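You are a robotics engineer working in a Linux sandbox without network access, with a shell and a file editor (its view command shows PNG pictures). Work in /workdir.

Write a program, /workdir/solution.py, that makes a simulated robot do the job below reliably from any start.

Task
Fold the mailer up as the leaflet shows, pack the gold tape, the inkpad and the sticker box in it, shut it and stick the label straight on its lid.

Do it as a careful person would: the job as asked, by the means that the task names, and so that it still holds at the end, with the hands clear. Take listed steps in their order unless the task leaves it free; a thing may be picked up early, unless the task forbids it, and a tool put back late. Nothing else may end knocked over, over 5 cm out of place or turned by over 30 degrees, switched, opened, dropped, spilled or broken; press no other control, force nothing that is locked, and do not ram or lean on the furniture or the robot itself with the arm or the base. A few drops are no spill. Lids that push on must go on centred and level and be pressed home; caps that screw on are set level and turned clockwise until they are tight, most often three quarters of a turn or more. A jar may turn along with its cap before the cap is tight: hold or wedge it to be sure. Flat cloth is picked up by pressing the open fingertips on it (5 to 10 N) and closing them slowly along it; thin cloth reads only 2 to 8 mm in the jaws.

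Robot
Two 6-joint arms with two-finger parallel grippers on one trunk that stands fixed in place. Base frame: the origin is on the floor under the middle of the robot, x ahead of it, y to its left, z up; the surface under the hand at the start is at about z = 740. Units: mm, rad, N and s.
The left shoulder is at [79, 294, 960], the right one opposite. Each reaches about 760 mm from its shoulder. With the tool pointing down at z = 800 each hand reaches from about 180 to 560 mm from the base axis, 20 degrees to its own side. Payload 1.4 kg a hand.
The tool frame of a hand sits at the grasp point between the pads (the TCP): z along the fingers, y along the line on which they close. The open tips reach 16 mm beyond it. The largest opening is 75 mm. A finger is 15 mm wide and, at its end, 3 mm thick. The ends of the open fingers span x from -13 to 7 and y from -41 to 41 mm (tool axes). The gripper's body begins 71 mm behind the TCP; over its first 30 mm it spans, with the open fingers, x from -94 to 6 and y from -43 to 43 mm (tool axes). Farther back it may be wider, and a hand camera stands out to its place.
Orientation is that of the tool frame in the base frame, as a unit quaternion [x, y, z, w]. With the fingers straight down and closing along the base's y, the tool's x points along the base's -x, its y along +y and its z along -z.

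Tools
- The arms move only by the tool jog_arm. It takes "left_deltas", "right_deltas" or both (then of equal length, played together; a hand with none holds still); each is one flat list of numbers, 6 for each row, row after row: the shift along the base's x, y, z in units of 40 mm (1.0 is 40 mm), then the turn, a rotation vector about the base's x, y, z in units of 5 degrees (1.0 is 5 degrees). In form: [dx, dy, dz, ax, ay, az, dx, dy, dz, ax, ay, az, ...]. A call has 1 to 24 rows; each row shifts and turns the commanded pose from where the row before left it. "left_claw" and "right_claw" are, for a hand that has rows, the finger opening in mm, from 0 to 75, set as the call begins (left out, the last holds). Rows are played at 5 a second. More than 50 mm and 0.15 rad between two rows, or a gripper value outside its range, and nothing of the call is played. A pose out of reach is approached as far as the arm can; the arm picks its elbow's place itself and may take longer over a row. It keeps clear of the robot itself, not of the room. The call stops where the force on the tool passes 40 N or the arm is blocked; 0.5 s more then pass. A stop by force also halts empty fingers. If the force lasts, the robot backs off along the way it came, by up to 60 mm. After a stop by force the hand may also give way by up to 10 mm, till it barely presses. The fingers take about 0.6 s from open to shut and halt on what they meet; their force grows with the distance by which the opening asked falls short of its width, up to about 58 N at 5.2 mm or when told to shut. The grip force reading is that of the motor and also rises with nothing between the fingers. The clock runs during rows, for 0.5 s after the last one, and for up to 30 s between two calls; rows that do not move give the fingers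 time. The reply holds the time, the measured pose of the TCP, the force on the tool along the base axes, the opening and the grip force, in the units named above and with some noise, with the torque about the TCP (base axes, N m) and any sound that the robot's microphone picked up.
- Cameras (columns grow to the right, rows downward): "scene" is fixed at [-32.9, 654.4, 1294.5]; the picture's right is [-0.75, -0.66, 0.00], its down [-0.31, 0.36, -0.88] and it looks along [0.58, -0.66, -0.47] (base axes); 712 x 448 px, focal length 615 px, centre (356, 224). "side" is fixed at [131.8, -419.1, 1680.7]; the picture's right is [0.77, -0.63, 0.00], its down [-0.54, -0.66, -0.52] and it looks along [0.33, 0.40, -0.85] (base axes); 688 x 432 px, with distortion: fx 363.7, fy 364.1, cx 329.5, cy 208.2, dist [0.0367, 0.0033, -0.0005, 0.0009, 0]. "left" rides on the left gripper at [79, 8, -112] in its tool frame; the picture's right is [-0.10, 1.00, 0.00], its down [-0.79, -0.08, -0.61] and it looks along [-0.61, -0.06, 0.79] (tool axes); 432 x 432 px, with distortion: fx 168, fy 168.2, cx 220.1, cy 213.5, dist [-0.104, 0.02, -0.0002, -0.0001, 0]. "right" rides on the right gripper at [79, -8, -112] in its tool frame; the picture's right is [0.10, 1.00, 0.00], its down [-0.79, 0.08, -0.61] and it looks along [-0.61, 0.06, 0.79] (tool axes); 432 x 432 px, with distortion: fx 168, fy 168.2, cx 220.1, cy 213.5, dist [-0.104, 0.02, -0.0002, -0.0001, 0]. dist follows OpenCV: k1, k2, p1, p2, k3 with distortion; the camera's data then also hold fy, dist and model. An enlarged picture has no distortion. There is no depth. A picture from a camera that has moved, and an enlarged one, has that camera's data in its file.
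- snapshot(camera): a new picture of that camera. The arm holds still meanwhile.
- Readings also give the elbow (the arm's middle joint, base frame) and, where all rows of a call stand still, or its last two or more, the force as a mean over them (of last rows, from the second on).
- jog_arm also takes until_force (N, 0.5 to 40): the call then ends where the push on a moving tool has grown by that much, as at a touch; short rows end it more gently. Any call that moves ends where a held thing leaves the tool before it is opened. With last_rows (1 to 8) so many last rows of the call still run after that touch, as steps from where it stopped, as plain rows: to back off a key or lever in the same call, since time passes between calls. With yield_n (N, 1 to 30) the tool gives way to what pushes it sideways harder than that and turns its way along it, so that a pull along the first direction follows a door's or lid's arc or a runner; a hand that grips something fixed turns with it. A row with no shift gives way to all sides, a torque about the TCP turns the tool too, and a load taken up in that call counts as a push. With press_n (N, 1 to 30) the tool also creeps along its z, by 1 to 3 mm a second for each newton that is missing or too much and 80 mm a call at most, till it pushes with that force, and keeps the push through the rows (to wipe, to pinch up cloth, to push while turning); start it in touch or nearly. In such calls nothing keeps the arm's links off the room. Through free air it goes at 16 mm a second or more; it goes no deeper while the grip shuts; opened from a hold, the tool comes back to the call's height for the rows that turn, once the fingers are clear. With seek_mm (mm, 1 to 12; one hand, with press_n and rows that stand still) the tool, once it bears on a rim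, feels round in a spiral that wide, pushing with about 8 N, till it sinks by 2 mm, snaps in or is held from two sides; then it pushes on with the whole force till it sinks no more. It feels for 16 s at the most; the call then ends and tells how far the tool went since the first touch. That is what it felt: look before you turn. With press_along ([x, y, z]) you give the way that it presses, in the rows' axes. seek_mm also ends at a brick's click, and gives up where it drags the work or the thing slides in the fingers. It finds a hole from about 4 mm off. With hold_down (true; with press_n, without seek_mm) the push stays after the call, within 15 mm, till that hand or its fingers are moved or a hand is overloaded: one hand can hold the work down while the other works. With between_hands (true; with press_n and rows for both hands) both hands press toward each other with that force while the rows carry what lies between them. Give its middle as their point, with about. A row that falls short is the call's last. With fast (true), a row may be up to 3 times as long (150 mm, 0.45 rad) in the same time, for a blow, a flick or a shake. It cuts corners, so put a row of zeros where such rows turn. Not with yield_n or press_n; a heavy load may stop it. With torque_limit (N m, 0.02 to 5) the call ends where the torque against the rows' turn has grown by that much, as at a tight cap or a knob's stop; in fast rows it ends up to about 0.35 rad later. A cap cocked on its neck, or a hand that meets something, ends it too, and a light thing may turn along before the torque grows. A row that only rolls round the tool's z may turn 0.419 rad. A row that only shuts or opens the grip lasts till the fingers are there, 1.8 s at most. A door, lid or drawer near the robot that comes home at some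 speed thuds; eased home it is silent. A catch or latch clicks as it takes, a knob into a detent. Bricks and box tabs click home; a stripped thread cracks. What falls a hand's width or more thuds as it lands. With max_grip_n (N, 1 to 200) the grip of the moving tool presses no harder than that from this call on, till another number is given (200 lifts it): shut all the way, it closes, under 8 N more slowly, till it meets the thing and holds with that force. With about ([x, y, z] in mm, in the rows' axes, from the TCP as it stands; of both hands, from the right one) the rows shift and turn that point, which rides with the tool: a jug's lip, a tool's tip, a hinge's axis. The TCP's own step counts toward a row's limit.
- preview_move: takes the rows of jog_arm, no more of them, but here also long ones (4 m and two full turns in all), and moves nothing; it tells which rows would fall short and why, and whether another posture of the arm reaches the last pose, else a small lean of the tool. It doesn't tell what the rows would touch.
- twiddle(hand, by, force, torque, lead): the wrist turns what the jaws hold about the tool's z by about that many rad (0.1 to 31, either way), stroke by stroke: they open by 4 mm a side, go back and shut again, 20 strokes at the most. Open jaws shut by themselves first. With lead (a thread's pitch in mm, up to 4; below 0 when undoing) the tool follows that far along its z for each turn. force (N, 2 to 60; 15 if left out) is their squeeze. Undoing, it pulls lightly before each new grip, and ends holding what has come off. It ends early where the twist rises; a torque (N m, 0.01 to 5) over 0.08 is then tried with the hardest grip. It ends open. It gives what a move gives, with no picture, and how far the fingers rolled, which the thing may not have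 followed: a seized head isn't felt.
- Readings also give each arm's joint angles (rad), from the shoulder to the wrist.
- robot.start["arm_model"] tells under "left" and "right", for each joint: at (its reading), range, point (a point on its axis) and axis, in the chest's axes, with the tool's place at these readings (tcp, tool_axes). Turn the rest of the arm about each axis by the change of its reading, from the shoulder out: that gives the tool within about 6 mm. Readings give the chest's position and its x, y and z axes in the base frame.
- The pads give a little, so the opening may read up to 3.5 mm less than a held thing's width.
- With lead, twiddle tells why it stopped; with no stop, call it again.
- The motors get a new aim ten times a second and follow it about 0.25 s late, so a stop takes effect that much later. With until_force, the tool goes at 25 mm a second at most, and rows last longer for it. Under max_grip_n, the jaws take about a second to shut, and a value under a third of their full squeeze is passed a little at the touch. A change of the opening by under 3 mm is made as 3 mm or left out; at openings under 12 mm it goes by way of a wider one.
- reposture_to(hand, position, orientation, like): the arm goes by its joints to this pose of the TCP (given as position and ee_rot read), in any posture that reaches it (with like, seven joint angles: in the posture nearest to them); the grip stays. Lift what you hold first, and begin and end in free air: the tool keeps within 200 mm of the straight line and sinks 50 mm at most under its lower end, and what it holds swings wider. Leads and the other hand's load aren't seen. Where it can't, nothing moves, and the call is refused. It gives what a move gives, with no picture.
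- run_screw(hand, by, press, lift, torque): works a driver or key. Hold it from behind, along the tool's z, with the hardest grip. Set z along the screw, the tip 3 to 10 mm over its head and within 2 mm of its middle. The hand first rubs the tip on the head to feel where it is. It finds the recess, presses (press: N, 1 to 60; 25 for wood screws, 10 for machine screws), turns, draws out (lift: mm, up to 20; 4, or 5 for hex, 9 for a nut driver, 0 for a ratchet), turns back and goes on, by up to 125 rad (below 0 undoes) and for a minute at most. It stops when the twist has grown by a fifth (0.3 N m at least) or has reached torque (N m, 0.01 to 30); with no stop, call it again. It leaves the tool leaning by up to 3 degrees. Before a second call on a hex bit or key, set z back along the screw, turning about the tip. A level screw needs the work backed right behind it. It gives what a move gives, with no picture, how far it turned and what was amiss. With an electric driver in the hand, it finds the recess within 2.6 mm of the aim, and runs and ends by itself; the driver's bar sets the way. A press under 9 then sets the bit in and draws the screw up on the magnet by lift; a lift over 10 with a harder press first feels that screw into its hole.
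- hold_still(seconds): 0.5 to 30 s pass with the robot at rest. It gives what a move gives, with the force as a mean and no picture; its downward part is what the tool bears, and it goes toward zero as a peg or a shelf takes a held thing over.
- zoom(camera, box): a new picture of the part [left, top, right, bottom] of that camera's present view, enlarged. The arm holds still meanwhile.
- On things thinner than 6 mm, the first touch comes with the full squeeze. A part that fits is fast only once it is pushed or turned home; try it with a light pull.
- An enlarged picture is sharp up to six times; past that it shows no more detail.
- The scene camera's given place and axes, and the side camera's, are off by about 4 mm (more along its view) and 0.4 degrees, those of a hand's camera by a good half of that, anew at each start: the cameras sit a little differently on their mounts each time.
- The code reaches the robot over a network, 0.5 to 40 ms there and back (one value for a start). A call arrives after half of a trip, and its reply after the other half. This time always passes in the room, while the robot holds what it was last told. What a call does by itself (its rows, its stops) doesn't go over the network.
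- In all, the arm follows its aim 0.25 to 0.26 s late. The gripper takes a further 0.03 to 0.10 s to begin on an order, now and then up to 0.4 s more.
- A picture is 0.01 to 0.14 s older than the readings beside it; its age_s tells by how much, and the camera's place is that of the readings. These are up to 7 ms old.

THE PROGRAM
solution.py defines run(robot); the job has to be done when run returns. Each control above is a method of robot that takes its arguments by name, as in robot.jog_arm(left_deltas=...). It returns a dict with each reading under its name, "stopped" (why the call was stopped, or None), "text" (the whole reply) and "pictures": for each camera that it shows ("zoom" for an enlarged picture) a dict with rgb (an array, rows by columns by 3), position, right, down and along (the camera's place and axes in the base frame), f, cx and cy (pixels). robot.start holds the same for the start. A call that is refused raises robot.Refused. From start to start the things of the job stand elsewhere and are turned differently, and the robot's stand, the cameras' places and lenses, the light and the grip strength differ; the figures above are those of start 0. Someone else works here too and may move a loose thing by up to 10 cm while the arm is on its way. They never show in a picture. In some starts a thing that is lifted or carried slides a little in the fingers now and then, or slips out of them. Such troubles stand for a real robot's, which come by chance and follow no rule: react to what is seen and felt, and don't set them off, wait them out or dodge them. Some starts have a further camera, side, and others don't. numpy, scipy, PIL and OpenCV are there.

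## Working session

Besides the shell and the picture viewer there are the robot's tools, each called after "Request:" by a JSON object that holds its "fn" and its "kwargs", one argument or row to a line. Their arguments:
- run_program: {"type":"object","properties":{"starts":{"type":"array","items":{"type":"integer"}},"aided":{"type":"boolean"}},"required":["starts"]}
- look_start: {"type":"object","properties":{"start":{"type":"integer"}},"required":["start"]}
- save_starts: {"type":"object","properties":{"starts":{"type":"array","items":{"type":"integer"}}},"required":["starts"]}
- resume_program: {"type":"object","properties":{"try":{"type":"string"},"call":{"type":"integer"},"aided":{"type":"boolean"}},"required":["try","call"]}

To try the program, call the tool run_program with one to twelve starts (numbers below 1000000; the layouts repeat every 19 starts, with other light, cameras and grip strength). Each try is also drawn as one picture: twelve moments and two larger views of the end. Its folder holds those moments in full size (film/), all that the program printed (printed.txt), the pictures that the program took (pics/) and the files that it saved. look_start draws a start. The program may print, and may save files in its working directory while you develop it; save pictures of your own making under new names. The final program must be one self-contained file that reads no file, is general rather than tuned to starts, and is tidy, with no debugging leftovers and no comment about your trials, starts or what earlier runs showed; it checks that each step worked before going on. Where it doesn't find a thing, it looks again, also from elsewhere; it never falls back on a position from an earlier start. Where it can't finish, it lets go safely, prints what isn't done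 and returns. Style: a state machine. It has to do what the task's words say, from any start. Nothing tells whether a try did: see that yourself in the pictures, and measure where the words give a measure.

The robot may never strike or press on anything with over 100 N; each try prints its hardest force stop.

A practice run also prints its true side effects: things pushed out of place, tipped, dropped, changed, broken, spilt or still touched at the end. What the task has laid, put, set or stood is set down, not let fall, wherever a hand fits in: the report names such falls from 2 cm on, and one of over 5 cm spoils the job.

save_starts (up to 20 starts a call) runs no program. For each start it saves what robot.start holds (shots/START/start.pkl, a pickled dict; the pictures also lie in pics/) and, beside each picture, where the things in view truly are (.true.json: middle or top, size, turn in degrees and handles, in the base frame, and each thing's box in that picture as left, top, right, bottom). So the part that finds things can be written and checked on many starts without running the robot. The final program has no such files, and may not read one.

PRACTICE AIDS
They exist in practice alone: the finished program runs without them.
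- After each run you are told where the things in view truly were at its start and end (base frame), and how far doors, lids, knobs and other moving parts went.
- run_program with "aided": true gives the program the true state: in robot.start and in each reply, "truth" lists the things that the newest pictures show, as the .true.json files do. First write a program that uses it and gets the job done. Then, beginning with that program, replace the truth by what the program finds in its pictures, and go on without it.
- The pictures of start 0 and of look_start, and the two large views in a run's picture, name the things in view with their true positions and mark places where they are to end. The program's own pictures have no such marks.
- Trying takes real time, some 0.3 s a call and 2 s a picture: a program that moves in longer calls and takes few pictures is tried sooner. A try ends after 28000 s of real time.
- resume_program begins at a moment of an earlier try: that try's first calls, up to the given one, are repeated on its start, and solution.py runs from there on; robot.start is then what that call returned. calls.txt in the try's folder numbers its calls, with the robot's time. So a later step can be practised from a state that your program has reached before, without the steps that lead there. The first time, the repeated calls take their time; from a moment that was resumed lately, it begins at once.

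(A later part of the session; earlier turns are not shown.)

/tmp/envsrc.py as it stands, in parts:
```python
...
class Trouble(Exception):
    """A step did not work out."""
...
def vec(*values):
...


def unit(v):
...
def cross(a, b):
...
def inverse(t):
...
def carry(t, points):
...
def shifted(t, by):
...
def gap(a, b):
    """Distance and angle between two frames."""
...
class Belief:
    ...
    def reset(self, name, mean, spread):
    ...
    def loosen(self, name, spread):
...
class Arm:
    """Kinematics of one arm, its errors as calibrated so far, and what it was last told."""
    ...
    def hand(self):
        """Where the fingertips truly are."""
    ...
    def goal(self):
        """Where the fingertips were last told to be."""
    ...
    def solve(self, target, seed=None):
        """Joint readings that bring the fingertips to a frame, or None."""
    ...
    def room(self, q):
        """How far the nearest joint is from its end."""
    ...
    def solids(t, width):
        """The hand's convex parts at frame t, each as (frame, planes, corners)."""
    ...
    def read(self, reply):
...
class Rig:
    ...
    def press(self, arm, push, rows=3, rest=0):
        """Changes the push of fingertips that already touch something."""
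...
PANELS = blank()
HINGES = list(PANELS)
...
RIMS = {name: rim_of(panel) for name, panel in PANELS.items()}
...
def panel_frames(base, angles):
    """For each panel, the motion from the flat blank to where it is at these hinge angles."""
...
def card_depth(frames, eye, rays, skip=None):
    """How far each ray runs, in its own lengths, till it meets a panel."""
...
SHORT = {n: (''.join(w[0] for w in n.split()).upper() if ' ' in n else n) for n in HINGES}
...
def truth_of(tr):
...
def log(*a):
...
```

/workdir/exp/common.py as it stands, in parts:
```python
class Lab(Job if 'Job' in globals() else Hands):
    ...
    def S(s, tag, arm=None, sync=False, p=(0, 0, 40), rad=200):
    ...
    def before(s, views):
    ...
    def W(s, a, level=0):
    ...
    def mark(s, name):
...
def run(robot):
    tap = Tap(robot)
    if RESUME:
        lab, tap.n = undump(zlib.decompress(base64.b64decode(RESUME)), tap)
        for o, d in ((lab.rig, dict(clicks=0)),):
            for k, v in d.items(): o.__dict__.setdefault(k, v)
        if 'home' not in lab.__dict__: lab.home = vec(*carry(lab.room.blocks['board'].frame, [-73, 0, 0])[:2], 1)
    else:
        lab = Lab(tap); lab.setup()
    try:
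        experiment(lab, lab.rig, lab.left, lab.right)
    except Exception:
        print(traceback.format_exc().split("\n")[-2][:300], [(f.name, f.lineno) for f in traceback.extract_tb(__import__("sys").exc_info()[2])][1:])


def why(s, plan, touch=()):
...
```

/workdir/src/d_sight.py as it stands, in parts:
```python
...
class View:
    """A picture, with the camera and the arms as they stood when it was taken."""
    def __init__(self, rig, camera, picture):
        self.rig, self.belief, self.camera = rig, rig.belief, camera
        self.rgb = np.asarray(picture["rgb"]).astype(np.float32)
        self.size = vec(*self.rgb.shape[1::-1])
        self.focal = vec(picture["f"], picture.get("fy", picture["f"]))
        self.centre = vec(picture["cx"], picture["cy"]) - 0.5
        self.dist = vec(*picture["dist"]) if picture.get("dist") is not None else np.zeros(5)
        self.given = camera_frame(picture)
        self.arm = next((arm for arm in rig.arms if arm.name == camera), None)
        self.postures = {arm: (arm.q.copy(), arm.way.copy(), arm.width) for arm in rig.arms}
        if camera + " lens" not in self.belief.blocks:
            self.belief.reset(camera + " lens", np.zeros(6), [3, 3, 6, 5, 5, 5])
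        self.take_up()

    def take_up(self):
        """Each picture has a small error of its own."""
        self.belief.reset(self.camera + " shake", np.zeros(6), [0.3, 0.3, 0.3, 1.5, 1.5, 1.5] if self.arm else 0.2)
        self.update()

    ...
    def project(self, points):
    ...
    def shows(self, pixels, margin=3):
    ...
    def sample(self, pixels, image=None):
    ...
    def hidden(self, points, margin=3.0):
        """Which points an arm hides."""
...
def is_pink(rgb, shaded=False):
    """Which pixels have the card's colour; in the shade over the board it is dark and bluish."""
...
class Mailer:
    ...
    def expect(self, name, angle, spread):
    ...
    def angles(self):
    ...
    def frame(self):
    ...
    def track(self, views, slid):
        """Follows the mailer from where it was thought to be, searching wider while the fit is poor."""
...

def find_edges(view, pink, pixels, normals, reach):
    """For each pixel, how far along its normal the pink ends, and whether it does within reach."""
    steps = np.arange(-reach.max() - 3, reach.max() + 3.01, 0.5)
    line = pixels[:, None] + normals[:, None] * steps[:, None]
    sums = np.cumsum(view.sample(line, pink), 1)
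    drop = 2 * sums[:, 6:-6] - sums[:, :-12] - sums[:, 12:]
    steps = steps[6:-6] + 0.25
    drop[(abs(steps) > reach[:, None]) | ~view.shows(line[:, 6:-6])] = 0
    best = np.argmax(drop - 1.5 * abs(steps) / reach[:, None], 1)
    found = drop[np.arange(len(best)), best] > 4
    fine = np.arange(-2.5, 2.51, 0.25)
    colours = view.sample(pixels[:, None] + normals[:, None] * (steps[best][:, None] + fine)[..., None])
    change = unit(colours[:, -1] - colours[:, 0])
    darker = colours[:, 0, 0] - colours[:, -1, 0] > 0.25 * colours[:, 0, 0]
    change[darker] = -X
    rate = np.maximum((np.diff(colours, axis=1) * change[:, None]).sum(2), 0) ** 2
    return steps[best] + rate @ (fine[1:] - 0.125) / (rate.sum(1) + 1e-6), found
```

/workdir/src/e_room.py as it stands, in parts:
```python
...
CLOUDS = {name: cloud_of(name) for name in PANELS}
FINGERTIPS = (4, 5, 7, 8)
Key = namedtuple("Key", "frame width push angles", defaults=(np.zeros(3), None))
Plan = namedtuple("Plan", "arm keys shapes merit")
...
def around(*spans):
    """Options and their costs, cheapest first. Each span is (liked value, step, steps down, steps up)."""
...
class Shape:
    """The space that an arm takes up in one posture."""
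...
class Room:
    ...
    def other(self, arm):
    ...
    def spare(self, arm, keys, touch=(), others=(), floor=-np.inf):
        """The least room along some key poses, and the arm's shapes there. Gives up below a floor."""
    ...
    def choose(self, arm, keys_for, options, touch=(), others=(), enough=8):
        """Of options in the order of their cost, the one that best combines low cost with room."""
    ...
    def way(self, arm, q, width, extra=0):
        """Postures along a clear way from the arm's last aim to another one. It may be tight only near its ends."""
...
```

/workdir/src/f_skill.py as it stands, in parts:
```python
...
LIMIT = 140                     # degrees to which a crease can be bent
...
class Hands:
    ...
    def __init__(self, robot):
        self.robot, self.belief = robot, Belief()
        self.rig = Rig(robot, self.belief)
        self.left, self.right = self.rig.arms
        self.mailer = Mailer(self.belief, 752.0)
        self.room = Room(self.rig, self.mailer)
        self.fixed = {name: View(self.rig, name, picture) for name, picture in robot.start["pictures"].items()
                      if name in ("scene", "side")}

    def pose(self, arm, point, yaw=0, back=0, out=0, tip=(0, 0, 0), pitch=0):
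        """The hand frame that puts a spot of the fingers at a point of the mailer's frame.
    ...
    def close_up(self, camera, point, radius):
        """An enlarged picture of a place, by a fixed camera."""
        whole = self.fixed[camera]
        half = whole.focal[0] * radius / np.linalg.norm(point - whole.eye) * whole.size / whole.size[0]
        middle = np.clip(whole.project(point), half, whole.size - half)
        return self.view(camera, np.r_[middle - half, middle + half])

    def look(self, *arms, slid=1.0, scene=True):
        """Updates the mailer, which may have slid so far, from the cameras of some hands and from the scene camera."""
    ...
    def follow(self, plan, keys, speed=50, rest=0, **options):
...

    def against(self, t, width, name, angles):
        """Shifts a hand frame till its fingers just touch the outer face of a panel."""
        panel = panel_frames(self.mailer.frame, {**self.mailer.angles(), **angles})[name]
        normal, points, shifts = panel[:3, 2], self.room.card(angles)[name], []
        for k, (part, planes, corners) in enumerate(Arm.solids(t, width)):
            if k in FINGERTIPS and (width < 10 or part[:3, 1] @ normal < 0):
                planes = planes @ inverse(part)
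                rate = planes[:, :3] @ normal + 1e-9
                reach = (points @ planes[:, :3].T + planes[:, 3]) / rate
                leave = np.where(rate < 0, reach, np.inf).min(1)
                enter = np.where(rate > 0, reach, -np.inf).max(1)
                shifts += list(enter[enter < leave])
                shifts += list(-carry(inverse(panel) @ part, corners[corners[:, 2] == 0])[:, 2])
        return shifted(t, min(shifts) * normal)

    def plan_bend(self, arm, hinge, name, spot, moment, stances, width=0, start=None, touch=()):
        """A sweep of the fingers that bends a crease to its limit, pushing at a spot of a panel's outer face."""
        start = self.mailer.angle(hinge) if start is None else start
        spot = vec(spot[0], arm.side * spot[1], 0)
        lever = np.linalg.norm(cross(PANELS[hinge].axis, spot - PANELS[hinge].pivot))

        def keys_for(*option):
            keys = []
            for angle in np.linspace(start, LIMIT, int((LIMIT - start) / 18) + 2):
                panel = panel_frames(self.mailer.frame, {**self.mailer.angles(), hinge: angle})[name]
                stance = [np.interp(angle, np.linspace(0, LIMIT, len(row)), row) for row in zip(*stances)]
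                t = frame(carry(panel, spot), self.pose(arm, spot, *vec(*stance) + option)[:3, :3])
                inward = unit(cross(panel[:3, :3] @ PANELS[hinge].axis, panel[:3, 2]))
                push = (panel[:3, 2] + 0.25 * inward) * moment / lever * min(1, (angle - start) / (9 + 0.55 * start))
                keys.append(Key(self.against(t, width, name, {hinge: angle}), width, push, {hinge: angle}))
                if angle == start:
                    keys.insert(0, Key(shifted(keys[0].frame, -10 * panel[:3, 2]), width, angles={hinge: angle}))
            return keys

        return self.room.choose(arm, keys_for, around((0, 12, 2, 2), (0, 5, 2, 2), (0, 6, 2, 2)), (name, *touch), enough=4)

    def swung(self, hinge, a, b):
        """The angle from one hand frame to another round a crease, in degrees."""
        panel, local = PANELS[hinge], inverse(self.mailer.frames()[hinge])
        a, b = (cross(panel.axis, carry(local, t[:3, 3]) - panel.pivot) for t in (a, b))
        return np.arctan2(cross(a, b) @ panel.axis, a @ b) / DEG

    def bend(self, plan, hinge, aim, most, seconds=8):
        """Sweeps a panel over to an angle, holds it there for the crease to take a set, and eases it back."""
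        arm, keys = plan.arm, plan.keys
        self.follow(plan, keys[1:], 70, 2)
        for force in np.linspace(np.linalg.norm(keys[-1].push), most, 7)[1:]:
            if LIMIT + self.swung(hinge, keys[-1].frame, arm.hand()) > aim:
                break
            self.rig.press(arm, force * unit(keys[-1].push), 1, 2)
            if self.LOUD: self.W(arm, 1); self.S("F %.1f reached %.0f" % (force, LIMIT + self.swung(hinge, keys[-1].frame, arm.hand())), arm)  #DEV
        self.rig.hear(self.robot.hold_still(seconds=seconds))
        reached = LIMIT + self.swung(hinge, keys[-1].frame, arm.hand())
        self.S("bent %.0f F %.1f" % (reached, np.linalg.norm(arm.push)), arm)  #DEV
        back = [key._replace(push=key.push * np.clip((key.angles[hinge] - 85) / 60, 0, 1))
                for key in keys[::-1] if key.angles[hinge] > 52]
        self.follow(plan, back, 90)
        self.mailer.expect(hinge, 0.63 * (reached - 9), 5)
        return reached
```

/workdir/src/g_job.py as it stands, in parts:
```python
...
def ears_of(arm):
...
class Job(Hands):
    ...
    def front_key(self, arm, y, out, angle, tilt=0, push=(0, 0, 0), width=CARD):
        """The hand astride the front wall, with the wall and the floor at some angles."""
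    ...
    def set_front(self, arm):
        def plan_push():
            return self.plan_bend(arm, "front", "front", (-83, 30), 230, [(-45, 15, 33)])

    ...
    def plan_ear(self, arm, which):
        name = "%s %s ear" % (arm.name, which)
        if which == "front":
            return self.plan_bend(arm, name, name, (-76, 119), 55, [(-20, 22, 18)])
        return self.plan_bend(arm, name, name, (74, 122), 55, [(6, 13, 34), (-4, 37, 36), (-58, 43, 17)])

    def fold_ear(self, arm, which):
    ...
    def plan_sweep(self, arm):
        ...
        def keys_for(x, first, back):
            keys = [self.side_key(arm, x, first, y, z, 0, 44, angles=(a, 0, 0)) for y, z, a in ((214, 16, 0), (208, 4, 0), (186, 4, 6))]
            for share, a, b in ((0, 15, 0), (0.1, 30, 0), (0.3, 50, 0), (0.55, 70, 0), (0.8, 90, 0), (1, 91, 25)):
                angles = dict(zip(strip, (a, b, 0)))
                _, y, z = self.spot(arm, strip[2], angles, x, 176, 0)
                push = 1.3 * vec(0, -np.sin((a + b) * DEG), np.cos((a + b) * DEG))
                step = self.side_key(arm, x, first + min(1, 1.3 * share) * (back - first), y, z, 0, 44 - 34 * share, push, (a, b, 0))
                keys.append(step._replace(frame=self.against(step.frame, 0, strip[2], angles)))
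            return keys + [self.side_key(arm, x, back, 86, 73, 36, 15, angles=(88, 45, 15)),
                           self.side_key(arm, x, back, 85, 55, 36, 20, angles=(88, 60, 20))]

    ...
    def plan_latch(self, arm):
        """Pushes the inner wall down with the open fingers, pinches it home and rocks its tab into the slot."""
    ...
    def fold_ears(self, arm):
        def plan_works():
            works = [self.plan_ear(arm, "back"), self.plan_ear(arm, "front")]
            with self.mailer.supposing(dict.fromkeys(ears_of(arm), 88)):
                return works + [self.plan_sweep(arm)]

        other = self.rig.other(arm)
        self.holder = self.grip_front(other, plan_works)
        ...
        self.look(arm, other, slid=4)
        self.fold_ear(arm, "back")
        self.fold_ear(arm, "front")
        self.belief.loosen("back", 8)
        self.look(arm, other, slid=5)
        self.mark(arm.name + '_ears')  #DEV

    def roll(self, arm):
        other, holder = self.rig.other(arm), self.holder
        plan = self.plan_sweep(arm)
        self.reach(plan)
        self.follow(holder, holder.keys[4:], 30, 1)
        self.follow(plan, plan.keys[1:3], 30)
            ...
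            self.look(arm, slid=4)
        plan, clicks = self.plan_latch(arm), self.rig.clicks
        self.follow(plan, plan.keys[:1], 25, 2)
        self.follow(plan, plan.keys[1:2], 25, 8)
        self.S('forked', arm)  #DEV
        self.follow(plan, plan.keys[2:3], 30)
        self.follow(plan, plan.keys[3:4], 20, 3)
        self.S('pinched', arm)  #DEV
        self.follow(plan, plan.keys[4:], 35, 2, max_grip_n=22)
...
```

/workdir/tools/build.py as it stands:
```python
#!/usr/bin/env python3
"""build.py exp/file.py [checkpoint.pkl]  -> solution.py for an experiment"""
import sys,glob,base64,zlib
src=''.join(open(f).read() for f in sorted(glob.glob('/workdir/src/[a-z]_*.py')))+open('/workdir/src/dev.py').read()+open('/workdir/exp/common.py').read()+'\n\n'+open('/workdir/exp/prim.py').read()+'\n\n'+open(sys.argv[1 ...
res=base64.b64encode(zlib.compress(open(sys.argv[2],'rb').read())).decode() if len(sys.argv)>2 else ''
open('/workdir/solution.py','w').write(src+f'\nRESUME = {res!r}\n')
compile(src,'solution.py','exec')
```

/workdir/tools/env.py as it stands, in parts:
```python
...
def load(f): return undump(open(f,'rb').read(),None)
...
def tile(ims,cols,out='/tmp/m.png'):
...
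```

```bash
cd /workdir && python3 - <<'E'
p='src/f_skill.py';s=open(p).read()
a=s.index('    def against(');b=s.index('    def swung(')
s=s[:a]+'''    def against(self, t, width, name, angles):
        """Shifts a hand frame till its fingers just touch the outer face of a panel. Also gives the spot touched."""
        panel = panel_frames(self.mailer.frame, {**self.mailer.angles(), **angles})[name]
        shifts, spots = [], []
        for k, (part, planes, corners) in enumerate(Arm.solids(inverse(panel) @ t, width)):
            if k in FINGERTIPS and (width < 10 or part[2, 1] < 0):
                planes = planes @ inverse(part)
                rate = planes[:, 2] + 1e-9
                reach = (CLOUDS[name] @ planes[:, :3].T + planes[:, 3]) / rate
                leave = np.where(rate < 0, reach, np.inf).min(1)
                enter = np.where(rate > 0, reach, -np.inf).max(1)
                tips = carry(part, corners[corners[:, 2] == 0])
                shifts += [*enter[enter < leave], *-tips[:, 2]]
                spots += [*CLOUDS[name][enter < leave], *tips]
        return shifted(t, min(shifts) * panel[:3, 2]), spots[np.argmin(shifts)]

    def plan_bend(self, arm, hinge, spot, moment, stances, others=(), touch=()):
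        """A sweep of the closed fingers that bends a crease to its limit, pushing at a spot of its panel's outer face."""
        start, spot, crease = self.mailer.angle(hinge), vec(spot[0], arm.side * spot[1], 0), PANELS[hinge]

        def keys_for(*option):
            keys = []
            for angle in np.linspace(start, LIMIT, int((LIMIT - start) / 18) + 2):
                panel = panel_frames(self.mailer.frame, {**self.mailer.angles(), hinge: angle})[hinge]
                stance = [np.interp(angle, np.linspace(0, LIMIT, len(row)), row) for row in zip(*stances)]
                t = frame(carry(panel, spot), self.pose(arm, spot, *vec(*stance) + option)[:3, :3])
                t, touched = self.against(t, 0, hinge, {hinge: angle})
                lever = max(np.linalg.norm(cross(crease.axis, touched - crease.pivot)), 12)
                inward = unit(cross(panel[:3, :3] @ crease.axis, panel[:3, 2]))
                push = (panel[:3, 2] + 0.15 * inward) * moment / lever * min(1, (angle - start) / (9 + 0.55 * start))
                keys.append(Key(t, 0, push, {hinge: angle}))
                if angle == start:
                    keys.insert(0, Key(shifted(t, -10 * panel[:3, 2]), 0, angles={hinge: angle}))
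            return keys

        return self.room.choose(arm, keys_for, around((0, 12, 2, 2), (0, 5, 2, 2), (0, 6, 2, 2)), (hinge, *touch), others, 4)

'''+s[b:]
open(p,'w').write(s)
p='src/g_job.py';s=open(p).read()
s=s.replace('plan_bend(arm, name, name,','plan_bend(arm, name,').replace('plan_bend(arm, "front", "front",','plan_bend(arm, "front",').replace('self.against(step.frame, 0, strip[2], angles))','self.against(step.frame, 0, strip[2], angles)[0])')
open(p,'w').write(s)
E
cat > tools/stance.py <<'E'
exec(open('/workdir/tools/env.py').read())
def tune(s,arm,hinge,spot,o,n=100,places=((400,0,0),(370,40,0),(440,-30,0)),touch=(),holder=None,want=30,seed=0):
    s.room.choose=lambda arm,kf,o,*a,**k: Plan(arm,kf(0,0,0),0,0)
    def ev(o,fl,say=False):
        out=[]
        for pl in places:
            s.belief.reset('place',pl,.1)
            p=s.plan_bend(arm,hinge,spot,55,o);lev=[55/np.linalg.norm(k.push) for k in p.keys[2:]];pen=.6*max(0,want-min(lev))+.02*abs(np.diff(o,axis=0)).sum()
            H=[]
            if holder:
                a=s.rig.other(arm);q=a.solve(holder(a));H=[Shape(a,q,3)] if q is not None else []
            r=s.room.spare(arm,p.keys,(hinge,*touch),H,fl+pen)[0]
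            out.append((round(min(r,12)-pen,1),round(r),s.room.tight,np.round(lev).astype(int).tolist()) if r>-1e9 else (-99,0,s.room.tight))
            if out[-1][0]<=fl:break
        return min(out)
    rng=np.random.default_rng(seed);o=vec(*o);b=ev(o,-99);print(o.tolist(),b)
    for i in range(n):
        c=(o+rng.normal(size=o.shape)*[10,4,4]*(rng.random((len(o),1))<.5)*(1 if b[0]>-50 else 2.5)).round();v=ev(c,b[0])
        if v[0]>b[0]:o,b=c,v
    print('  ->',o.tolist(),b)
E
cat > /tmp/t.py <<'E'
exec(open('/workdir/tools/stance.py').read())
s,n=load('/workdir/runs/061_start3/ck_left_rolled.pkl')
for k in ('feeder','label','leaflet'): s.room.blocks.pop(k)
R=s.right
H=lambda a:s.front_key(a,58,35,88).frame
s.mailer.expect('right back ear',92,1)
for o in ([(-20,22,18),(-20,22,18)],[(-20,22,18),(15,10,25),(50,0,25)],[(0,10,30),(0,5,35),(0,0,40)]):
    tune(s,R,'right front ear',(-76,121),o,holder=H,n=120)
s.mailer.expect('right back ear',0,1)
tune(s,R,'right back ear',(74,122),[(6, 13, 34), (-4, 37, 36), (-58, 43, 17)],holder=H,n=60)
E
time python3 /tmp/t.py
```

```text
[[-20.0, 22.0, 18.0], [-20.0, 22.0, 18.0]] (np.float64(-16.1), -9, ('trunk', 0), [33, 36, 39, 39, 38, 39, 19, 21])
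  -> [[-67.0, 30.0, 11.0], [-8.0, 22.0, 12.0]] (np.float64(2.7), 9, ('card', 8), [24, 30, 30, 36, 39, 39, 21, 24])
[[-20.0, 22.0, 18.0], [15.0, 10.0, 25.0], [50.0, 0.0, 25.0]] (np.float64(-12.3), -9, ('trunk', 0), [36, 42, 38, 39, 29, 31, 34, 32])
  -> [[-10.0, 3.0, 31.0], [59.0, 5.0, 32.0], [58.0, 4.0, 31.0]] (np.float64(10.5), 13, ('card', 9), [45, 47, 40, 30, 32, 34, 31, 33])
[[0.0, 10.0, 30.0], [0.0, 5.0, 35.0], [0.0, 0.0, 40.0]] (np.float64(-14.7), -13, ('card', 9), [42, 45, 37, 39, 40, 28, 29, 31])
  -> [[-24.0, 10.0, 29.0], [-26.0, 24.0, 44.0], [-3.0, 19.0, 33.0]] (np.float64(5.5), 8, ('card', 8), [39, 39, 35, 36, 38, 28, 29, 31])
[[6.0, 13.0, 34.0], [-4.0, 37.0, 36.0], [-58.0, 43.0, 17.0]] (np.float64(2.2), 5, ('other arm', 9), [42, 45, 37, 38, 31, 33, 36, 35])
  -> [[-1.0, 12.0, 37.0], [-2.0, 37.0, 33.0], [-50.0, 46.0, 21.0]] (np.float64(6.7), 9, ('card', 9), [45, 45, 37, 38, 30, 33, 35, 34])
real	0m22.076s
user	0m22.146s
sys	0m0.060s
```

```bash
cd /workdir && python3 - <<'E'
p='src/g_job.py';s=open(p).read()
s=s.replace('(-76, 119), 55, [(-20, 22, 18)]','(-76, 121), 55, [(-5, 3, 31), (52, 5, 32), (58, 4, 31)]').replace('[(6, 13, 34), (-4, 37, 36), (-58, 43, 17)]','[(0, 12, 37), (-2, 37, 33), (-50, 46, 21)]').replace('143, 8)','140, 5)')
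open(p,'w').write(s)
p='src/f_skill.py';s=open(p).read()
s=s.replace('''arm.hand()) > aim:
                break''','''arm.hand()) > aim:
                self.rig.press(arm, keys[-1].push, 1)
                break''')
open(p,'w').write(s)
p='src/g_job.py';s=open(p).read()
s=s.replace('''        plan, clicks = self.plan_latch(arm), self.rig.clicks
''','''        self.upright = upright
        self.mark(arm.name + '_swept')  #DEV

    def latch(self, arm):
        other, upright = self.rig.other(arm), self.upright
        plan, clicks = self.plan_latch(arm), self.rig.clicks
''')
s=s.replace('''        self.S('forked', arm)  #DEV
''','''        self.S('forked', arm)  #DEV
        if gap(arm.hand(), arm.goal())[0] > 14:
            raise Trouble("the inner wall does not go down")
''')
open(p,'w').write(s)
E
cat > exp/e2.py <<'E'
def experiment(s, rig, L, R):
    s.fold_ears(R); s.roll(R); s.LOUD=1; s.W(R); s.latch(R)
E
tools/build.py exp/e2.py runs/061_start3/ck_left_rolled.pkl && tools/dry.py 3 | tail -22
```

```text
plan plan_bend r [0,0,0] room 9 card 9
plan plan_bend r [0,0,0] room 13 card 9
plan plan_sweep r [-14,12,24] room 6 card 9
plan grip_front l [58,35] room 4 card 3
plan plan_bend r [0,0,0] room 9 card 9
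plan plan_bend r [0,0,0] room 9 card 9
plan plan_bend r [0,0,0] room 10 card 8
plan plan_sweep r [-14,12,24] room 6 card 9
plan plan_sweep r [-14,12,24] room 6 card 9
plan stand_by l [-50,200,140,-25] room 33 other arm 0
plan plan_latch r [-14,24] room 4 card 6
plan seat r [-8,5,4] room 8 card 2
plan stand_by r [-50,200,140,-25] room 32 joints 0
dry done 107 s; cpu 2
```

Request:
{"fn": "resume_program", "kwargs": {
  "try": "061_start3",
  "call": 170,
  "aided": true
}}

```text
start 3: the program ran to its end; ended at 381 s after 46 calls; force stops 0; side effects: none; picture: runs/063_start3/film.png
truly, at the start (base frame, mm): mailer middle [411.0, 23.0, 753.0], turned -89.0 degrees; gold tape middle [512.0, 368.0, 760.0], turned -58.0 degrees; mailer inside top [415.0, 23.0, 755.0], turned -89.0 degrees; inkpad middle [635.0, 299.0, 760.0], turned -61.0 degrees; sticker box middle [556.0, 181.0, 760.0], turned 89.0 degrees; label middle [520.0, -266.0, 827.0], turned -89.0 degrees; mailer right front ear middle [337.0, -88.0, 753.0], turned to -0.0 degrees (shut 90.0, open 0.0); mailer front wall middle [334.0, 21.0, 753.0], turned to 0.0 degrees (shut 90.0, open 0.0); mailer right outer wall middle [413.0, -94.0, 753.0], turned to 0.0 degrees (shut 90.0, open 0.0); mailer right wall top middle [413.0, -123.0, 753.0], turned to -0.0 degrees (shut 90.0, open 0.0); mailer right inner wall middle [414.0, -151.0, 753.0], turned to -0.0 degrees (shut 90.0, open 0.0); mailer left front ear middle [334.0, 131.0, 753.0], turned to -0.0 degrees (shut 90.0, open 0.0); mailer right back ear middle [488.0, -86.0, 753.0], turned to 0.0 degrees (shut 90.0, open 0.0); mailer back wall middle [488.0, 24.0, 753.0], turned to -0.0 degrees (shut 90.0, open 0.0);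 blue project board middle [484.0, 24.0, 746.0], turned -89.0 degrees; mailer left outer wall middle [409.0, 139.0, 753.0], turned to 0.0 degrees (shut 90.0, open 0.0)
truly, at the end (base frame, mm): mailer middle [409.0, 31.0, 753.0], turned -87.0 degrees; gold tape middle [512.0, 368.0, 760.0], turned -58.0 degrees; inkpad middle [635.0, 299.0, 760.0], turned -61.0 degrees; sticker box middle [556.0, 181.0, 760.0], turned 89.0 degrees; label middle [520.0, -266.0, 827.0], turned -89.0 degrees; mailer right front ear middle [383.0, -60.0, 778.0], turned to 83.1 degrees (shut 90.0, open 0.0); mailer right outer wall middle [414.0, -85.0, 754.0], turned to 0.3 degrees (shut 90.0, open 0.0); mailer right wall top middle [416.0, -114.0, 755.0], turned to 26.9 degrees (shut 90.0, open 0.0); mailer right back ear middle [456.0, -74.0, 778.0], turned to 24.8 degrees (shut 90.0, open 0.0); mailer right inner wall middle [417.0, -139.0, 768.0], turned to -0.6 degrees (shut 90.0, open 0.0); mailer front wall middle [357.0, 29.0, 779.0], turned to 89.0 degrees (shut 90.0, open 0.0); mailer right lid wing middle [466.0, -64.0, 855.0], turned to 0.9 degrees (shut 90.0, open 0.0); mailer back wall middle [460.0, 34.0, 779.0], turned to 89.0 degrees (shut 90.0, open 0.0); blue project board middle [484.0, 24.0, 746.0], turned -89.0 degrees; mailer lid middle [461.0, 34.0, 854.0], turned to 0.7 degrees (shut 90.0, open 0.0); mailer left lid wing middle [457.0, 131.0, 855.0], turned to -0.8 degrees (shut 90.0, open 0.0)
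truly, parts that move: mailer right front ear turns from 90 (shut) to 0 (open) degrees: -0 at the start, -0.9 to 147.9 on the way, 83.1 at the end; mailer front wall turns from 90 (shut) to 0 (open) degrees: 0 at the start, 0 to 89.1 on the way, 89 at the end; mailer right outer wall turns from 90 (shut) to 0 (open) degrees: 0 at the start, 0 to 3.6 on the way, 0.3 at the end; mailer right wall top turns from 90 (shut) to 0 (open) degrees: -0 at the start, -0 to 26.9 on the way, 26.9 at the end; mailer right inner wall turns from 90 (shut) to 0 (open) degrees: -0 at the start, -0.6 to 6 on the way, -0.6 at the end; mailer left front ear turns from 90 (shut) to 0 (open) degrees: -0 at the start, -0 to 89.4 on the way, 89.4 at the end; mailer right back ear turns from 90 (shut) to 0 (open) degrees: 0 at the start, -1 to 26.7 on the way, 24.8 at the end; mailer back wall turns from 90 (shut) to 0 (open) degrees: -0 at the start, -0 to 89.2 on the way, 89 at the end
#180 saw 0.82  LT=86(77) at [409,24,1] err [-0.6,1,0.2]
#185 bent 157 F 1.6 back=89 RBE=27 [407,24,756,1,3]
#192 bent 151 F 1.7 RFE=147 [406,25,756,1,3]
#197 saw 0.77 RFE=87 LT=86(71) RFE=87(93) at [406,25,1] err [-0,1.8,-0.2]
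CHECKPOINT right_ears 197 t 349.0
#201 under  [412,23,776,1,0]
#205 saw 0.84 RO=4 RT=7 RI=6 LT=86(70) RFE=87(95) RBE=25(96) RT=7(1) RI=6(1) at [408,27,2] err [-0.2,1.3,-0.2]
#212 saw 0.69 RO=0 RT=27 RI=-1 LT=86(68) RBE=25(90) RO=0(94) RT=27(56) RI=-1(15) at [409,31,3] err [0.1,1.3,-0.4]
CHECKPOINT right_swept 213 t 375.3
     r [-19,-90,54] miss [-1,-1,-2] F [-1,1,1] w 36.0
     r [-28,-91,28] miss [-14,-8,-15] F [-2,-1,1] w 22.0
     r [-26,-90,18] miss [-12,-7,-12] F [-2,-2,1] w 22.0
#216 forked RFE=83 [409,31,753,3,0]
<run_path>.Trouble: the inner wall does not go down [('experiment', 1754), ('latch', 1587)]
```

```bash
cd /workdir; P=runs/063_start3/pics; ls $P | grep png | tr '\n' ' '; cat > /tmp/t.py <<'E'
exec(open('/workdir/tools/env.py').read())
for r in ('062','063'):
    s,n=load(f'/workdir/runs/{r}_start3/ck_right_ears.pkl')
    log({SHORT[k]:round(v) for k,v in s.mailer.angles().items()},s.belief['level'])
    v,m,t=load(f'/workdir/runs/{r}_start3/v180.pkl')
    R=v[0].rig.right
    log(carry(inverse(m.frame),R.hand()[:3,3]),carry(inverse(m.frame),R.goal()[:3,3]),[ (x['centre'],x['tilt']) for x in sum(t,[]) if x['name']=='mailer'][:1])
E
python3 /tmp/t.py; tools/mont.py /tmp/m.png 4 400 runs/062_start3/pics/212_right.png $(ls $P/*.png | tail -n +2 | head -4| grep -v left)
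```

```text
204_right.png 213_zoom.png 214_right.png 215_left.png 221_right.png 229_right.png 232_zoom.png 233_right.png 234_left.png 238_right.png 241_zoom.png 242_left.png 249_zoom.png 250_left.png 254_right.png {'floor': 0, 'front': 88, 'back': 90, 'lid': 1, 'flap': 0, 'LFE': 92, 'LBE': 89, 'LW': 0, 'LO': 92, 'LT': 75, 'LI': 93, 'RFE': 94, 'RBE': 92, 'RW': -1, 'RO': 0, 'RT': 0, 'RI': 0} [1.8,0.1,-1]
[74.5,-118.3,24.8] [74.2,-121.4,23.3] [([407.0, 24.0, 755.0], 2)]
{'floor': -1, 'front': 87, 'back': 89, 'lid': 2, 'flap': 0, 'LFE': 91, 'LBE': 89, 'LW': 0, 'LO': 90, 'LT': 71, 'LI': 91, 'RFE': 93, 'RBE': 96, 'RW': 0, 'RO': 0, 'RT': 1, 'RI': 1} [2.1,0.2,-1.2]
[74.3,-121.7,24.3] [73.6,-121.4,23.3] [([409.0, 24.0, 756.0], 3)]Traceback (most recent call last):
  File "/workdir/tools/mont.py", line 17, in <module>
    mont(sys.argv[4:],out,cols,w or None)
    ~~~~^^^^^^^^^^^^^^^^^^^^^^^^^^^^^^^^^
  File "/workdir/tools/mont.py", line 5, in mont
    ims=[Image.open(f).convert('RGB') for f in files]
         ~~~~~~~~~~^^^
    fp = builtins.open(filename, "rb")
FileNotFoundError: [Errno 2] No such file or directory: 'runs/062_start3/pics/212_right.png'
```

View /tmp/m.png

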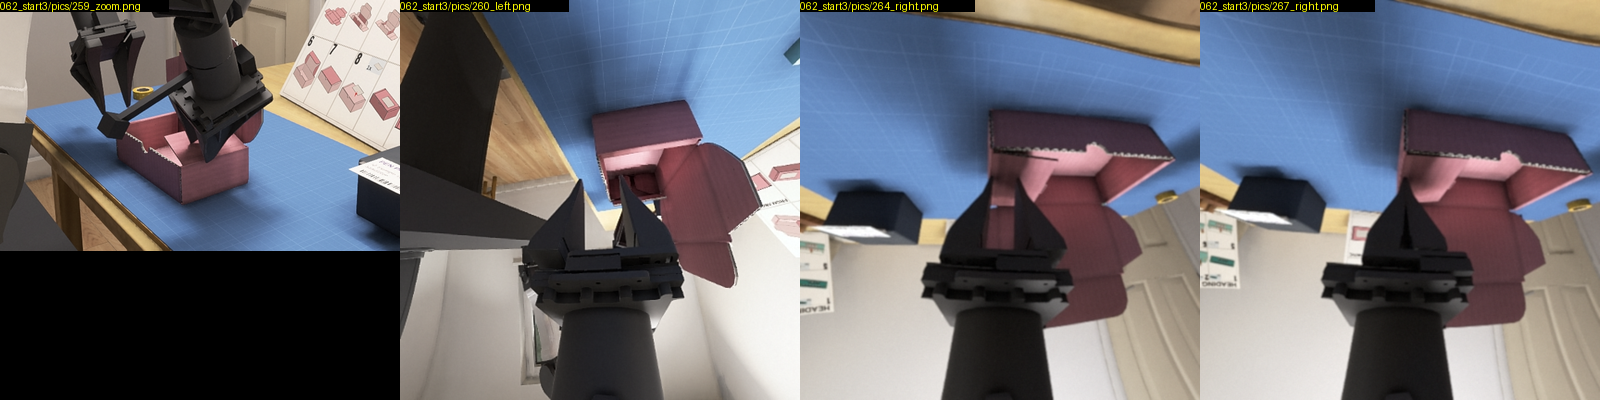

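```bash
cd /workdir && python3 - <<'E'
p='src/d_sight.py';s=open(p).read()
s=s.replace('''

def find_edges(''','''
    def gauge(self, views, hinge, low, high):
        """The angle, of a range, at which a panel's cut edge lies on a line that is not pink beside what is. Also how well."""
        pinks = [is_pink(cv2.GaussianBlur(view.rgb, (0, 0), 0.6), True).astype(np.float32) for view in views]
        rim, normals, cut = RIMS[hinge]
        angles, merits = np.arange(low, high + 1, 2.0), []
        for angle in angles:
            frames = panel_frames(self.frame, {**self.angles(), hinge: angle})
            points, outward = carry(frames[hinge], rim[cut]), normals[cut] @ frames[hinge][:3, :3].T
            marks = []
            for view, pink in zip(views, pinks):
                sight, pixels = unit(points - view.eye), view.project(points)
                seen = ((sight * outward).sum(1) < -0.3) & view.shows(pixels) & ~view.hidden(points)
                seen &= card_depth(frames, view.eye, sight, HINGES.index(hinge)) > np.linalg.norm(points - view.eye, axis=1) - 3
                across = unit(cross(cross(frames[hinge][:3, 2], outward), sight))
                line = view.sample(view.project(points[:, None] + across[:, None] * vec(-3.5, -0.7, 0, 0.7, 3.5)[:, None]), pink)
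                marks += list(((1 - line[:, 1:4].mean(1)) * line[:, [0, 4]].max(1))[seen])
            merits.append(sum(marks) / (len(marks) + 6))
        merits = np.convolve(merits, [0.25, 0.5, 0.25], "same")
        self.merits = merits  #DEV
        return angles[np.argmax(merits)], merits.max()


def find_edges(''')
open(p,'w').write(s)
E
cat > /tmp/t.py <<'E'
exec(open('/workdir/tools/env.py').read())
ims=[]
for f,side in (('059_start3/v124','left'),('061_start3/v125','left'),('061_start3/v197','right'),('062_start3/v207','right'),('063_start3/v197','right')):
    v,m,t=load(f'/workdir/runs/{f}.pkl')
    for x in v: x.rgb=x.rgb.astype('f4')
    m.track(v,5);_,A=truth_of(sum(t,[]))
    for e in (' front ear',' back ear'):
        a,q=m.gauge(v,side+e,0,120);log(f,e,A.get(side+e),a,'%.2f'%q,(m.merits[::3]*10).round().astype(int))
    ims.append(v[1].rgb[60:300,90:350,::-1].astype('u1'));ims.append(255*np.dstack([is_pink(cv2.GaussianBlur(v[1].rgb,(0,0),.6),True)]*3)[60:300,90:350].astype('u1'))
tile(ims[0::2]+ims[1::2],5)
E
time python3 /tmp/t.py
```

```text
059_start3/v124  front ear 85.6 84.0 0.28 [0,0,0,0,0,0,0,0,0,0,1,1,3,3,3,2,2,1,1,0,0]
059_start3/v124  back ear None 14.0 0.03 [0,0,0,0,0,0,0,0,0,0,0,0,0,0,0,0,0,0,0,0,0]
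061_start3/v125  front ear 97.5 86.0 0.24 [0,0,0,0,0,0,0,0,0,1,1,1,2,2,2,2,2,2,1,1,0]
061_start3/v125  back ear 86.9 62.0 0.33 [0,0,0,0,0,0,0,0,0,0,2,1,0,0,0,0,0,0,0,0,0]
061_start3/v197  front ear 63.0 68.0 0.02 [0,0,0,0,0,0,0,0,0,0,0,0,0,0,0,0,0,0,0,0,0]
061_start3/v197  back ear 94.6 32.0 0.30 [0,0,1,1,1,3,1,0,0,0,1,0,0,0,0,0,1,1,0,0,0]
062_start3/v207  front ear 102.3 100.0 0.04 [0,0,0,0,0,0,0,0,0,0,0,0,0,0,0,0,0,0,0,0,0]
062_start3/v207  back ear 91.3 28.0 0.27 [0,1,1,1,2,3,0,0,0,0,1,0,0,0,0,0,1,0,0,0,0]
063_start3/v197  front ear 87.0 88.0 0.09 [0,0,0,0,0,0,0,0,0,0,0,0,0,0,0,1,0,0,0,0,0]
063_start3/v197  back ear None 22.0 0.54 [1,1,2,4,5,1,0,0,0,0,0,0,0,0,0,0,0,1,0,0,1]
real	0m10.160s
user	0m12.971s
sys	0m0.112s
```

View /tmp/m.png

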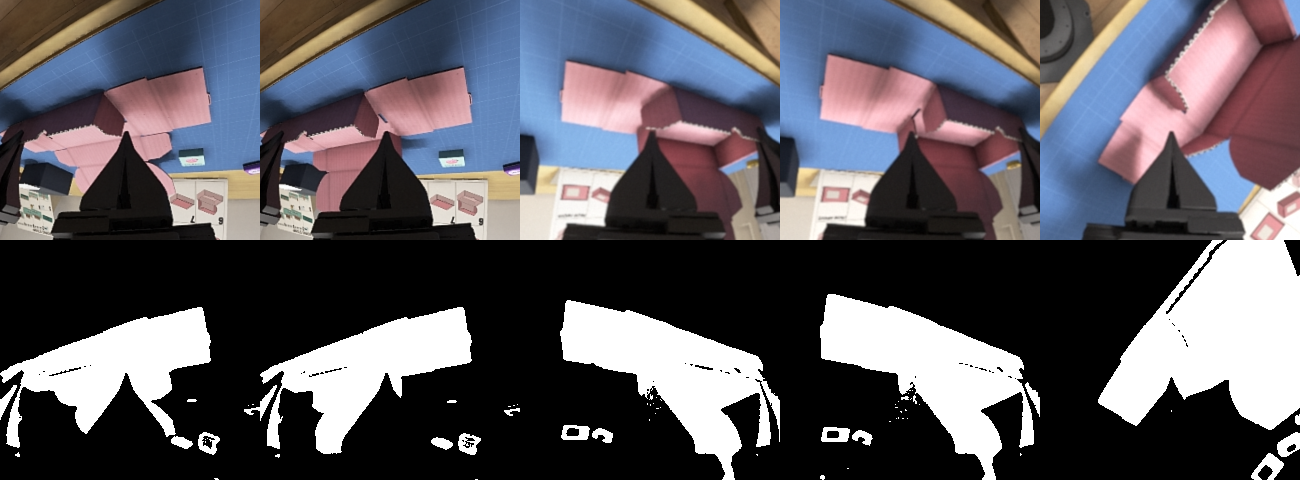

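```bash
cd /workdir && python3 - <<'E'
p='src/d_sight.py';s=open(p).read()
s=s.replace('''        self.postures = {arm: (arm.q.copy(), arm.way.copy(), arm.width) for arm in rig.arms}
        if camera''','''        if camera''')
s=s.replace('''        """Each picture has a small error of its own."""
''','''        """Notes how the arms stand. Each picture has a small error of its own."""
        self.postures = {arm: (arm.q.copy(), arm.way.copy(), arm.width) for arm in self.rig.arms}
''')
s=s.replace('''a line that is not pink beside what is. Also how well."""
        pinks = [is_pink(cv2.GaussianBlur(view.rgb, (0, 0), 0.6), True).astype(np.float32) for view in views]
''','''a grey line that runs beside pink. Also how well."""
        pinks = [np.clip(np.log(cv2.GaussianBlur(view.rgb, (0, 0), 0.8) + 8) @ vec(1, -1, 0), 0.1, 0.5).astype(np.float32)
                 for view in views]
''')
s=s.replace('''((1 - line[:, 1:4].mean(1)) * line[:, [0, 4]].max(1))[seen]''','''(0.3 * line[:, [0, 4]].min(1) + 0.7 * line[:, [0, 4]].max(1) - line[:, 1:4].mean(1))[seen]''')
open(p,'w').write(s)
p='src/f_skill.py';s=open(p).read()
s=s.replace('''        self.fixed = {name: View(self.rig, name, picture) for name, picture in robot.start["pictures"].items()
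                      if name in ("scene", "side")}''','''        self.fixed = {name: View(self.rig, name, picture) for name, picture in robot.start["pictures"].items()}''')
s=s.replace('''        """An enlarged picture of a place, by a fixed camera."""
        whole = self.fixed[camera]
        half = whole.focal[0] * radius / np.linalg.norm(point - whole.eye) * whole.size / whole.size[0]
''','''        """An enlarged picture of a place."""
        whole = self.fixed[camera]
        whole.take_up()
        half = min(whole.focal[0] * radius / np.linalg.norm(point - whole.eye) / whole.size[0], 0.5) * whole.size
''')
s=s.replace('self.follow(plan, keys[1:], 70, 2)\n        for force','self.follow(plan, keys[1:], 35, 2)\n        for force').replace('0.15 * inward','0.25 * inward')
open(p,'w').write(s)
p='src/g_job.py';s=open(p).read()
s=s.replace('(74, 122), 55','(74, 119), 55').replace('(-76, 121), 55','(-75, 119), 55')
s=s.replace('''        self.fold_ear(arm, "back")
        self.fold_ear(arm, "front")
        self.belief.loosen("back", 8)
        self.look(arm, other, slid=5)
''','''        self.fold_ear(arm, "back")
        self.fold_ear(arm, "front")
        self.belief.loosen("back", 8)
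        self.look(arm, other, slid=5)
        views = [self.close_up(arm.name, carry(self.mailer.frame, [0, arm.side * 95, 35]), 75)]
        self.before(views)  #DEV
        for name in ears_of(arm):
            angle, merit = self.mailer.gauge(views, name, 0, 120)
            self.mailer.expect(name, angle, 3)
            log(name, angle, '%.2f' % merit, (100 * self.mailer.merits[::3]).round())  #DEV
''')
open(p,'w').write(s)
p='exp/common.py';s=open(p).read()
s=s.replace("        if 'home' not in","""        for c in ('left', 'right'):
            if c not in lab.fixed: lab.fixed[c] = lab.view(c); lab.fixed[c].rgb = None
        if 'home' not in""")
open(p,'w').write(s)
E
tools/build.py exp/e2.py runs/061_start3/ck_left_rolled.pkl && tools/dry.py 3 | tail -2
```

```text
plan stand_by r [-50,200,140,-25] room 32 joints 0
dry done 113 s; cpu 2
```

Request:
{"fn": "resume_program", "kwargs": {
  "try": "061_start3",
  "call": 170,
  "aided": true
}}

```text
start 3: the program ran to its end; ended at 391 s after 51 calls; force stops 0; side effects: none; picture: runs/064_start3/film.png
truly, at the start (base frame, mm): mailer middle [411.0, 23.0, 753.0], turned -89.0 degrees; gold tape middle [512.0, 368.0, 760.0], turned -58.0 degrees; mailer inside top [415.0, 23.0, 755.0], turned -89.0 degrees; inkpad middle [635.0, 299.0, 760.0], turned -61.0 degrees; sticker box middle [556.0, 181.0, 760.0], turned 89.0 degrees; label middle [520.0, -266.0, 827.0], turned -89.0 degrees; mailer right front ear middle [337.0, -88.0, 753.0], turned to -0.0 degrees (shut 90.0, open 0.0); mailer front wall middle [334.0, 21.0, 753.0], turned to 0.0 degrees (shut 90.0, open 0.0); mailer right outer wall middle [413.0, -94.0, 753.0], turned to 0.0 degrees (shut 90.0, open 0.0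); mailer right wall top middle [413.0, -123.0, 753.0], turned to -0.0 degrees (shut 90.0, open 0.0); mailer right inner wall middle [414.0, -151.0, 753.0], turned to -0.0 degrees (shut 90.0, open 0.0); mailer left front ear middle [334.0, 131.0, 753.0], turned to -0.0 degrees (shut 90.0, open 0.0); mailer right back ear middle [488.0, -86.0, 753.0], turned to 0.0 degrees (shut 90.0, open 0.0); mailer back wall middle [488.0, 24.0, 753.0], turned to -0.0 degrees (shut 90.0, open 0.0); blue project board middle [484.0, 24.0, 746.0], turned -89.0 degrees; mailer left outer wall middle [409.0, 139.0, 753.0], turned to 0.0 degrees (shut 90.0, open 0.0)
truly, at the end (base frame, mm): mailer middle [440.0, 169.0, 753.0], turned -103.0 degrees; gold tape middle [512.0, 368.0, 760.0], turned -58.0 degrees; mailer inside top [444.0, 168.0, 755.0], turned -103.0 degrees; inkpad middle [635.0, 299.0, 760.0], turned -61.0 degrees; sticker box middle [556.0, 181.0, 760.0], turned 89.0 degrees; label middle [520.0, -266.0, 827.0], turned -89.0 degrees; mailer right wall top middle [413.0, 52.0, 799.0], turned to 12.1 degrees (shut 90.0, open 0.0); mailer right inner wall middle [411.0, 43.0, 826.0], turned to 2.2 degrees (shut 90.0, open 0.0); mailer right outer wall middle [417.0, 67.0, 775.0], turned to 56.4 degrees (shut 90.0, open 0.0); mailer right front ear middle [391.0, 89.0, 778.0], turned to 85.6 degrees (shut 90.0, open 0.0); mailer right back ear middle [450.0, 76.0, 778.0], turned to 85.6 degrees (shut 90.0, open 0.0); blue project board middle [484.0, 24.0, 746.0], turned -89.0 degrees; mailer right lid wing middle [469.0, 63.0, 855.0], turned to 10.4 degrees (shut 90.0, open 0.0); mailer left wall top middle [460.0, 255.0, 805.0], turned to 85.3 degrees (shut 90.0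, open 0.0); mailer left front ear middle [430.0, 261.0, 778.0], turned to 89.4 degrees (shut 90.0, open 0.0); mailer left lid wing middle [516.0, 252.0, 855.0], turned to -0.8 degrees (shut 90.0, open 0.0)
truly, parts that move: mailer right front ear turns from 90 (shut) to 0 (open) degrees: -0 at the start, -0.9 to 145 on the way, 85.6 at the end; mailer front wall turns from 90 (shut) to 0 (open) degrees: 0 at the start, 0 to 89.6 on the way, 88.1 at the end; mailer right outer wall turns from 90 (shut) to 0 (open) degrees: 0 at the start, 0 to 90.6 on the way, 56.4 at the end; mailer right wall top turns from 90 (shut) to 0 (open) degrees: -0 at the start, -0 to 26.3 on the way, 12.1 at the end; mailer right inner wall turns from 90 (shut) to 0 (open) degrees: -0 at the start, -0 to 8 on the way, 2.2 at the end; mailer left front ear turns from 90 (shut) to 0 (open) degrees: -0 at the start, -0 to 89.4 on the way, 89.4 at the end; mailer right back ear turns from 90 (shut) to 0 (open) degrees: 0 at the start, -1 to 127.6 on the way, 85.6 at the end; mailer back wall turns from 90 (shut) to 0 (open) degrees: -0 at the start, -0 to 89.3 on the way, 88 at the end
#182 saw 0.78  LT=85(76) at [408,24,1] err [-0.5,0.6,0.2]
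#188 bent 148 F 1.8 RBE=128 RW=13 [410,31,759,3,3]
#196 bent 147 F 1.8 RFE=143 RBE=75 [407,30,759,2,3]
#201 saw 0.80 RFE=85 LT=85(71) RFE=85(89) RBE=75(86) at [407,30,2] err [0,2.3,-0.2]
right front ear 88.0 0.15 [0,0,0,0,-0,-1,-0,-0,-1,-1,-1,-1,-2,-5,4,15,5,2,1,1,1]
right back ear 78.0 0.16 [0,0,0,1,1,1,1,1,2,2,7,-1,-6,16,5,2,2,1,1,1,1]
CHECKPOINT right_ears 202 t 355.7
#206 under back=89 [410,26,777,2,2]
#210 saw 0.70 RO=8 RT=4 RI=4 LBE=89(80) LT=85(71) at [409,26,2] err [-0.9,3.3,0.1]
#217 saw 0.77 RBE=85 RW=10 RO=54 RT=10 RI=1 front=88(95) LT=85(79) RFE=85(79) RBE=85(110) RW=10(-1) RO=54(86) RT=10(36) RI=1(20) at [421,95,-5] err [-0.3,1.3,0.3]
CHECKPOINT right_swept 218 t 383.5
     r [-11,-160,55] miss [2,-6,-3] F [0,-1,1] w 36.0
     r [-27,-97,24] miss [-13,-14,-19] F [-2,-2,0] w 22.0
     r [-23,-92,17] miss [-9,-9,-13] F [-2,-3,1] w 21.8
#221 forked RO=56 [440,169,753,-13,0]
<run_path>.Trouble: the inner wall does not go down [('experiment', 1784), ('latch', 1615)]
```

```bash
cd /workdir && cat > /tmp/t.py <<'E'
exec(open('/workdir/tools/stance.py').read())
s,n=load('/workdir/runs/061_start3/ck_left_rolled.pkl')
for k in ('feeder','label','leaflet'): s.room.blocks.pop(k)
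R=s.right
s.belief.reset('place',[410,23,1],.1)
why(s,s.plan_ear(R,'back'),('right back ear',))
E
time python3 /tmp/t.py; ls runs/064_start3/pics | grep png | tr '\n' ' '; ls runs/064_start3/film; grep -A8 '^182 ' runs/064_start3/calls.txt | tr '\n' ';'
```

```text
[-2] [74,-118,23] [(11, 'RW', 0), (18, 'RO', 4), (18, 'RO', 7)]
[-2] [64,-119,24] [(11, 'RW', 0), (14, 'RO', 4), (14, 'RO', 7)]
[16] [53,-120,24] [(13, 'RW', 0), (15, 'RO', 4), (15, 'RO', 7)]
[34] [41,-118,24] [(11, 'RW', 0), (13, 'RO', 4), (13, 'RO', 7)]
[51] [32,-113,25] [(12, 'RW', 5), (12, 'RW', 6), (13, 'RO', 4)]
[69] [25,-104,25] [(8, 'RW', 6), (12, 'RW', 5), (13, 'RO', 4)]
[87] [21,-93,25] [(7, 'RW', 6), (7, 'RW', 9), (14, 'RO', 4)]
[105] [20,-85,25] [(9, 'RW', 9), (13, 'RO', 4), (13, 'RO', 7)]
[122] [22,-76,25] [(13, 'front', 6), (13, 'lid', 9), (14, 'RW', 9)]
[140] [27,-67,25] [(8, 'front', 0), (11, 'front', 6), (13, 'floor', 4)]
204_right.png 205_left.png 206_right.png 215_zoom.png 216_right.png 217_left.png 224_right.png 233_right.png 236_zoom.png 237_right.png 238_left.png 239_zoom.png 243_right.png 246_zoom.png 247_left.png 254_zoom.png 255_left.png 259_right.png 00_289s.png
01_289s.png
02_305s.png
03_305s.png
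04_327s.png
05_327s.png
06_353s.png
07_353s.png
08_373s.png
09_373s.png
10_391s.png
11_391s.png
182 307.8 s snapshot;183 310.1 s jog_arm;184 315.6 s jog_arm;185 317.7 s jog_arm;186 318.4 s jog_arm;187 326.9 s hold_still;188 327.0 s snapshot;189 329.5 s jog_arm;190 331.0 s jog_arm;
real	0m0.854s
user	0m0.631s
sys	0m0.137s
```

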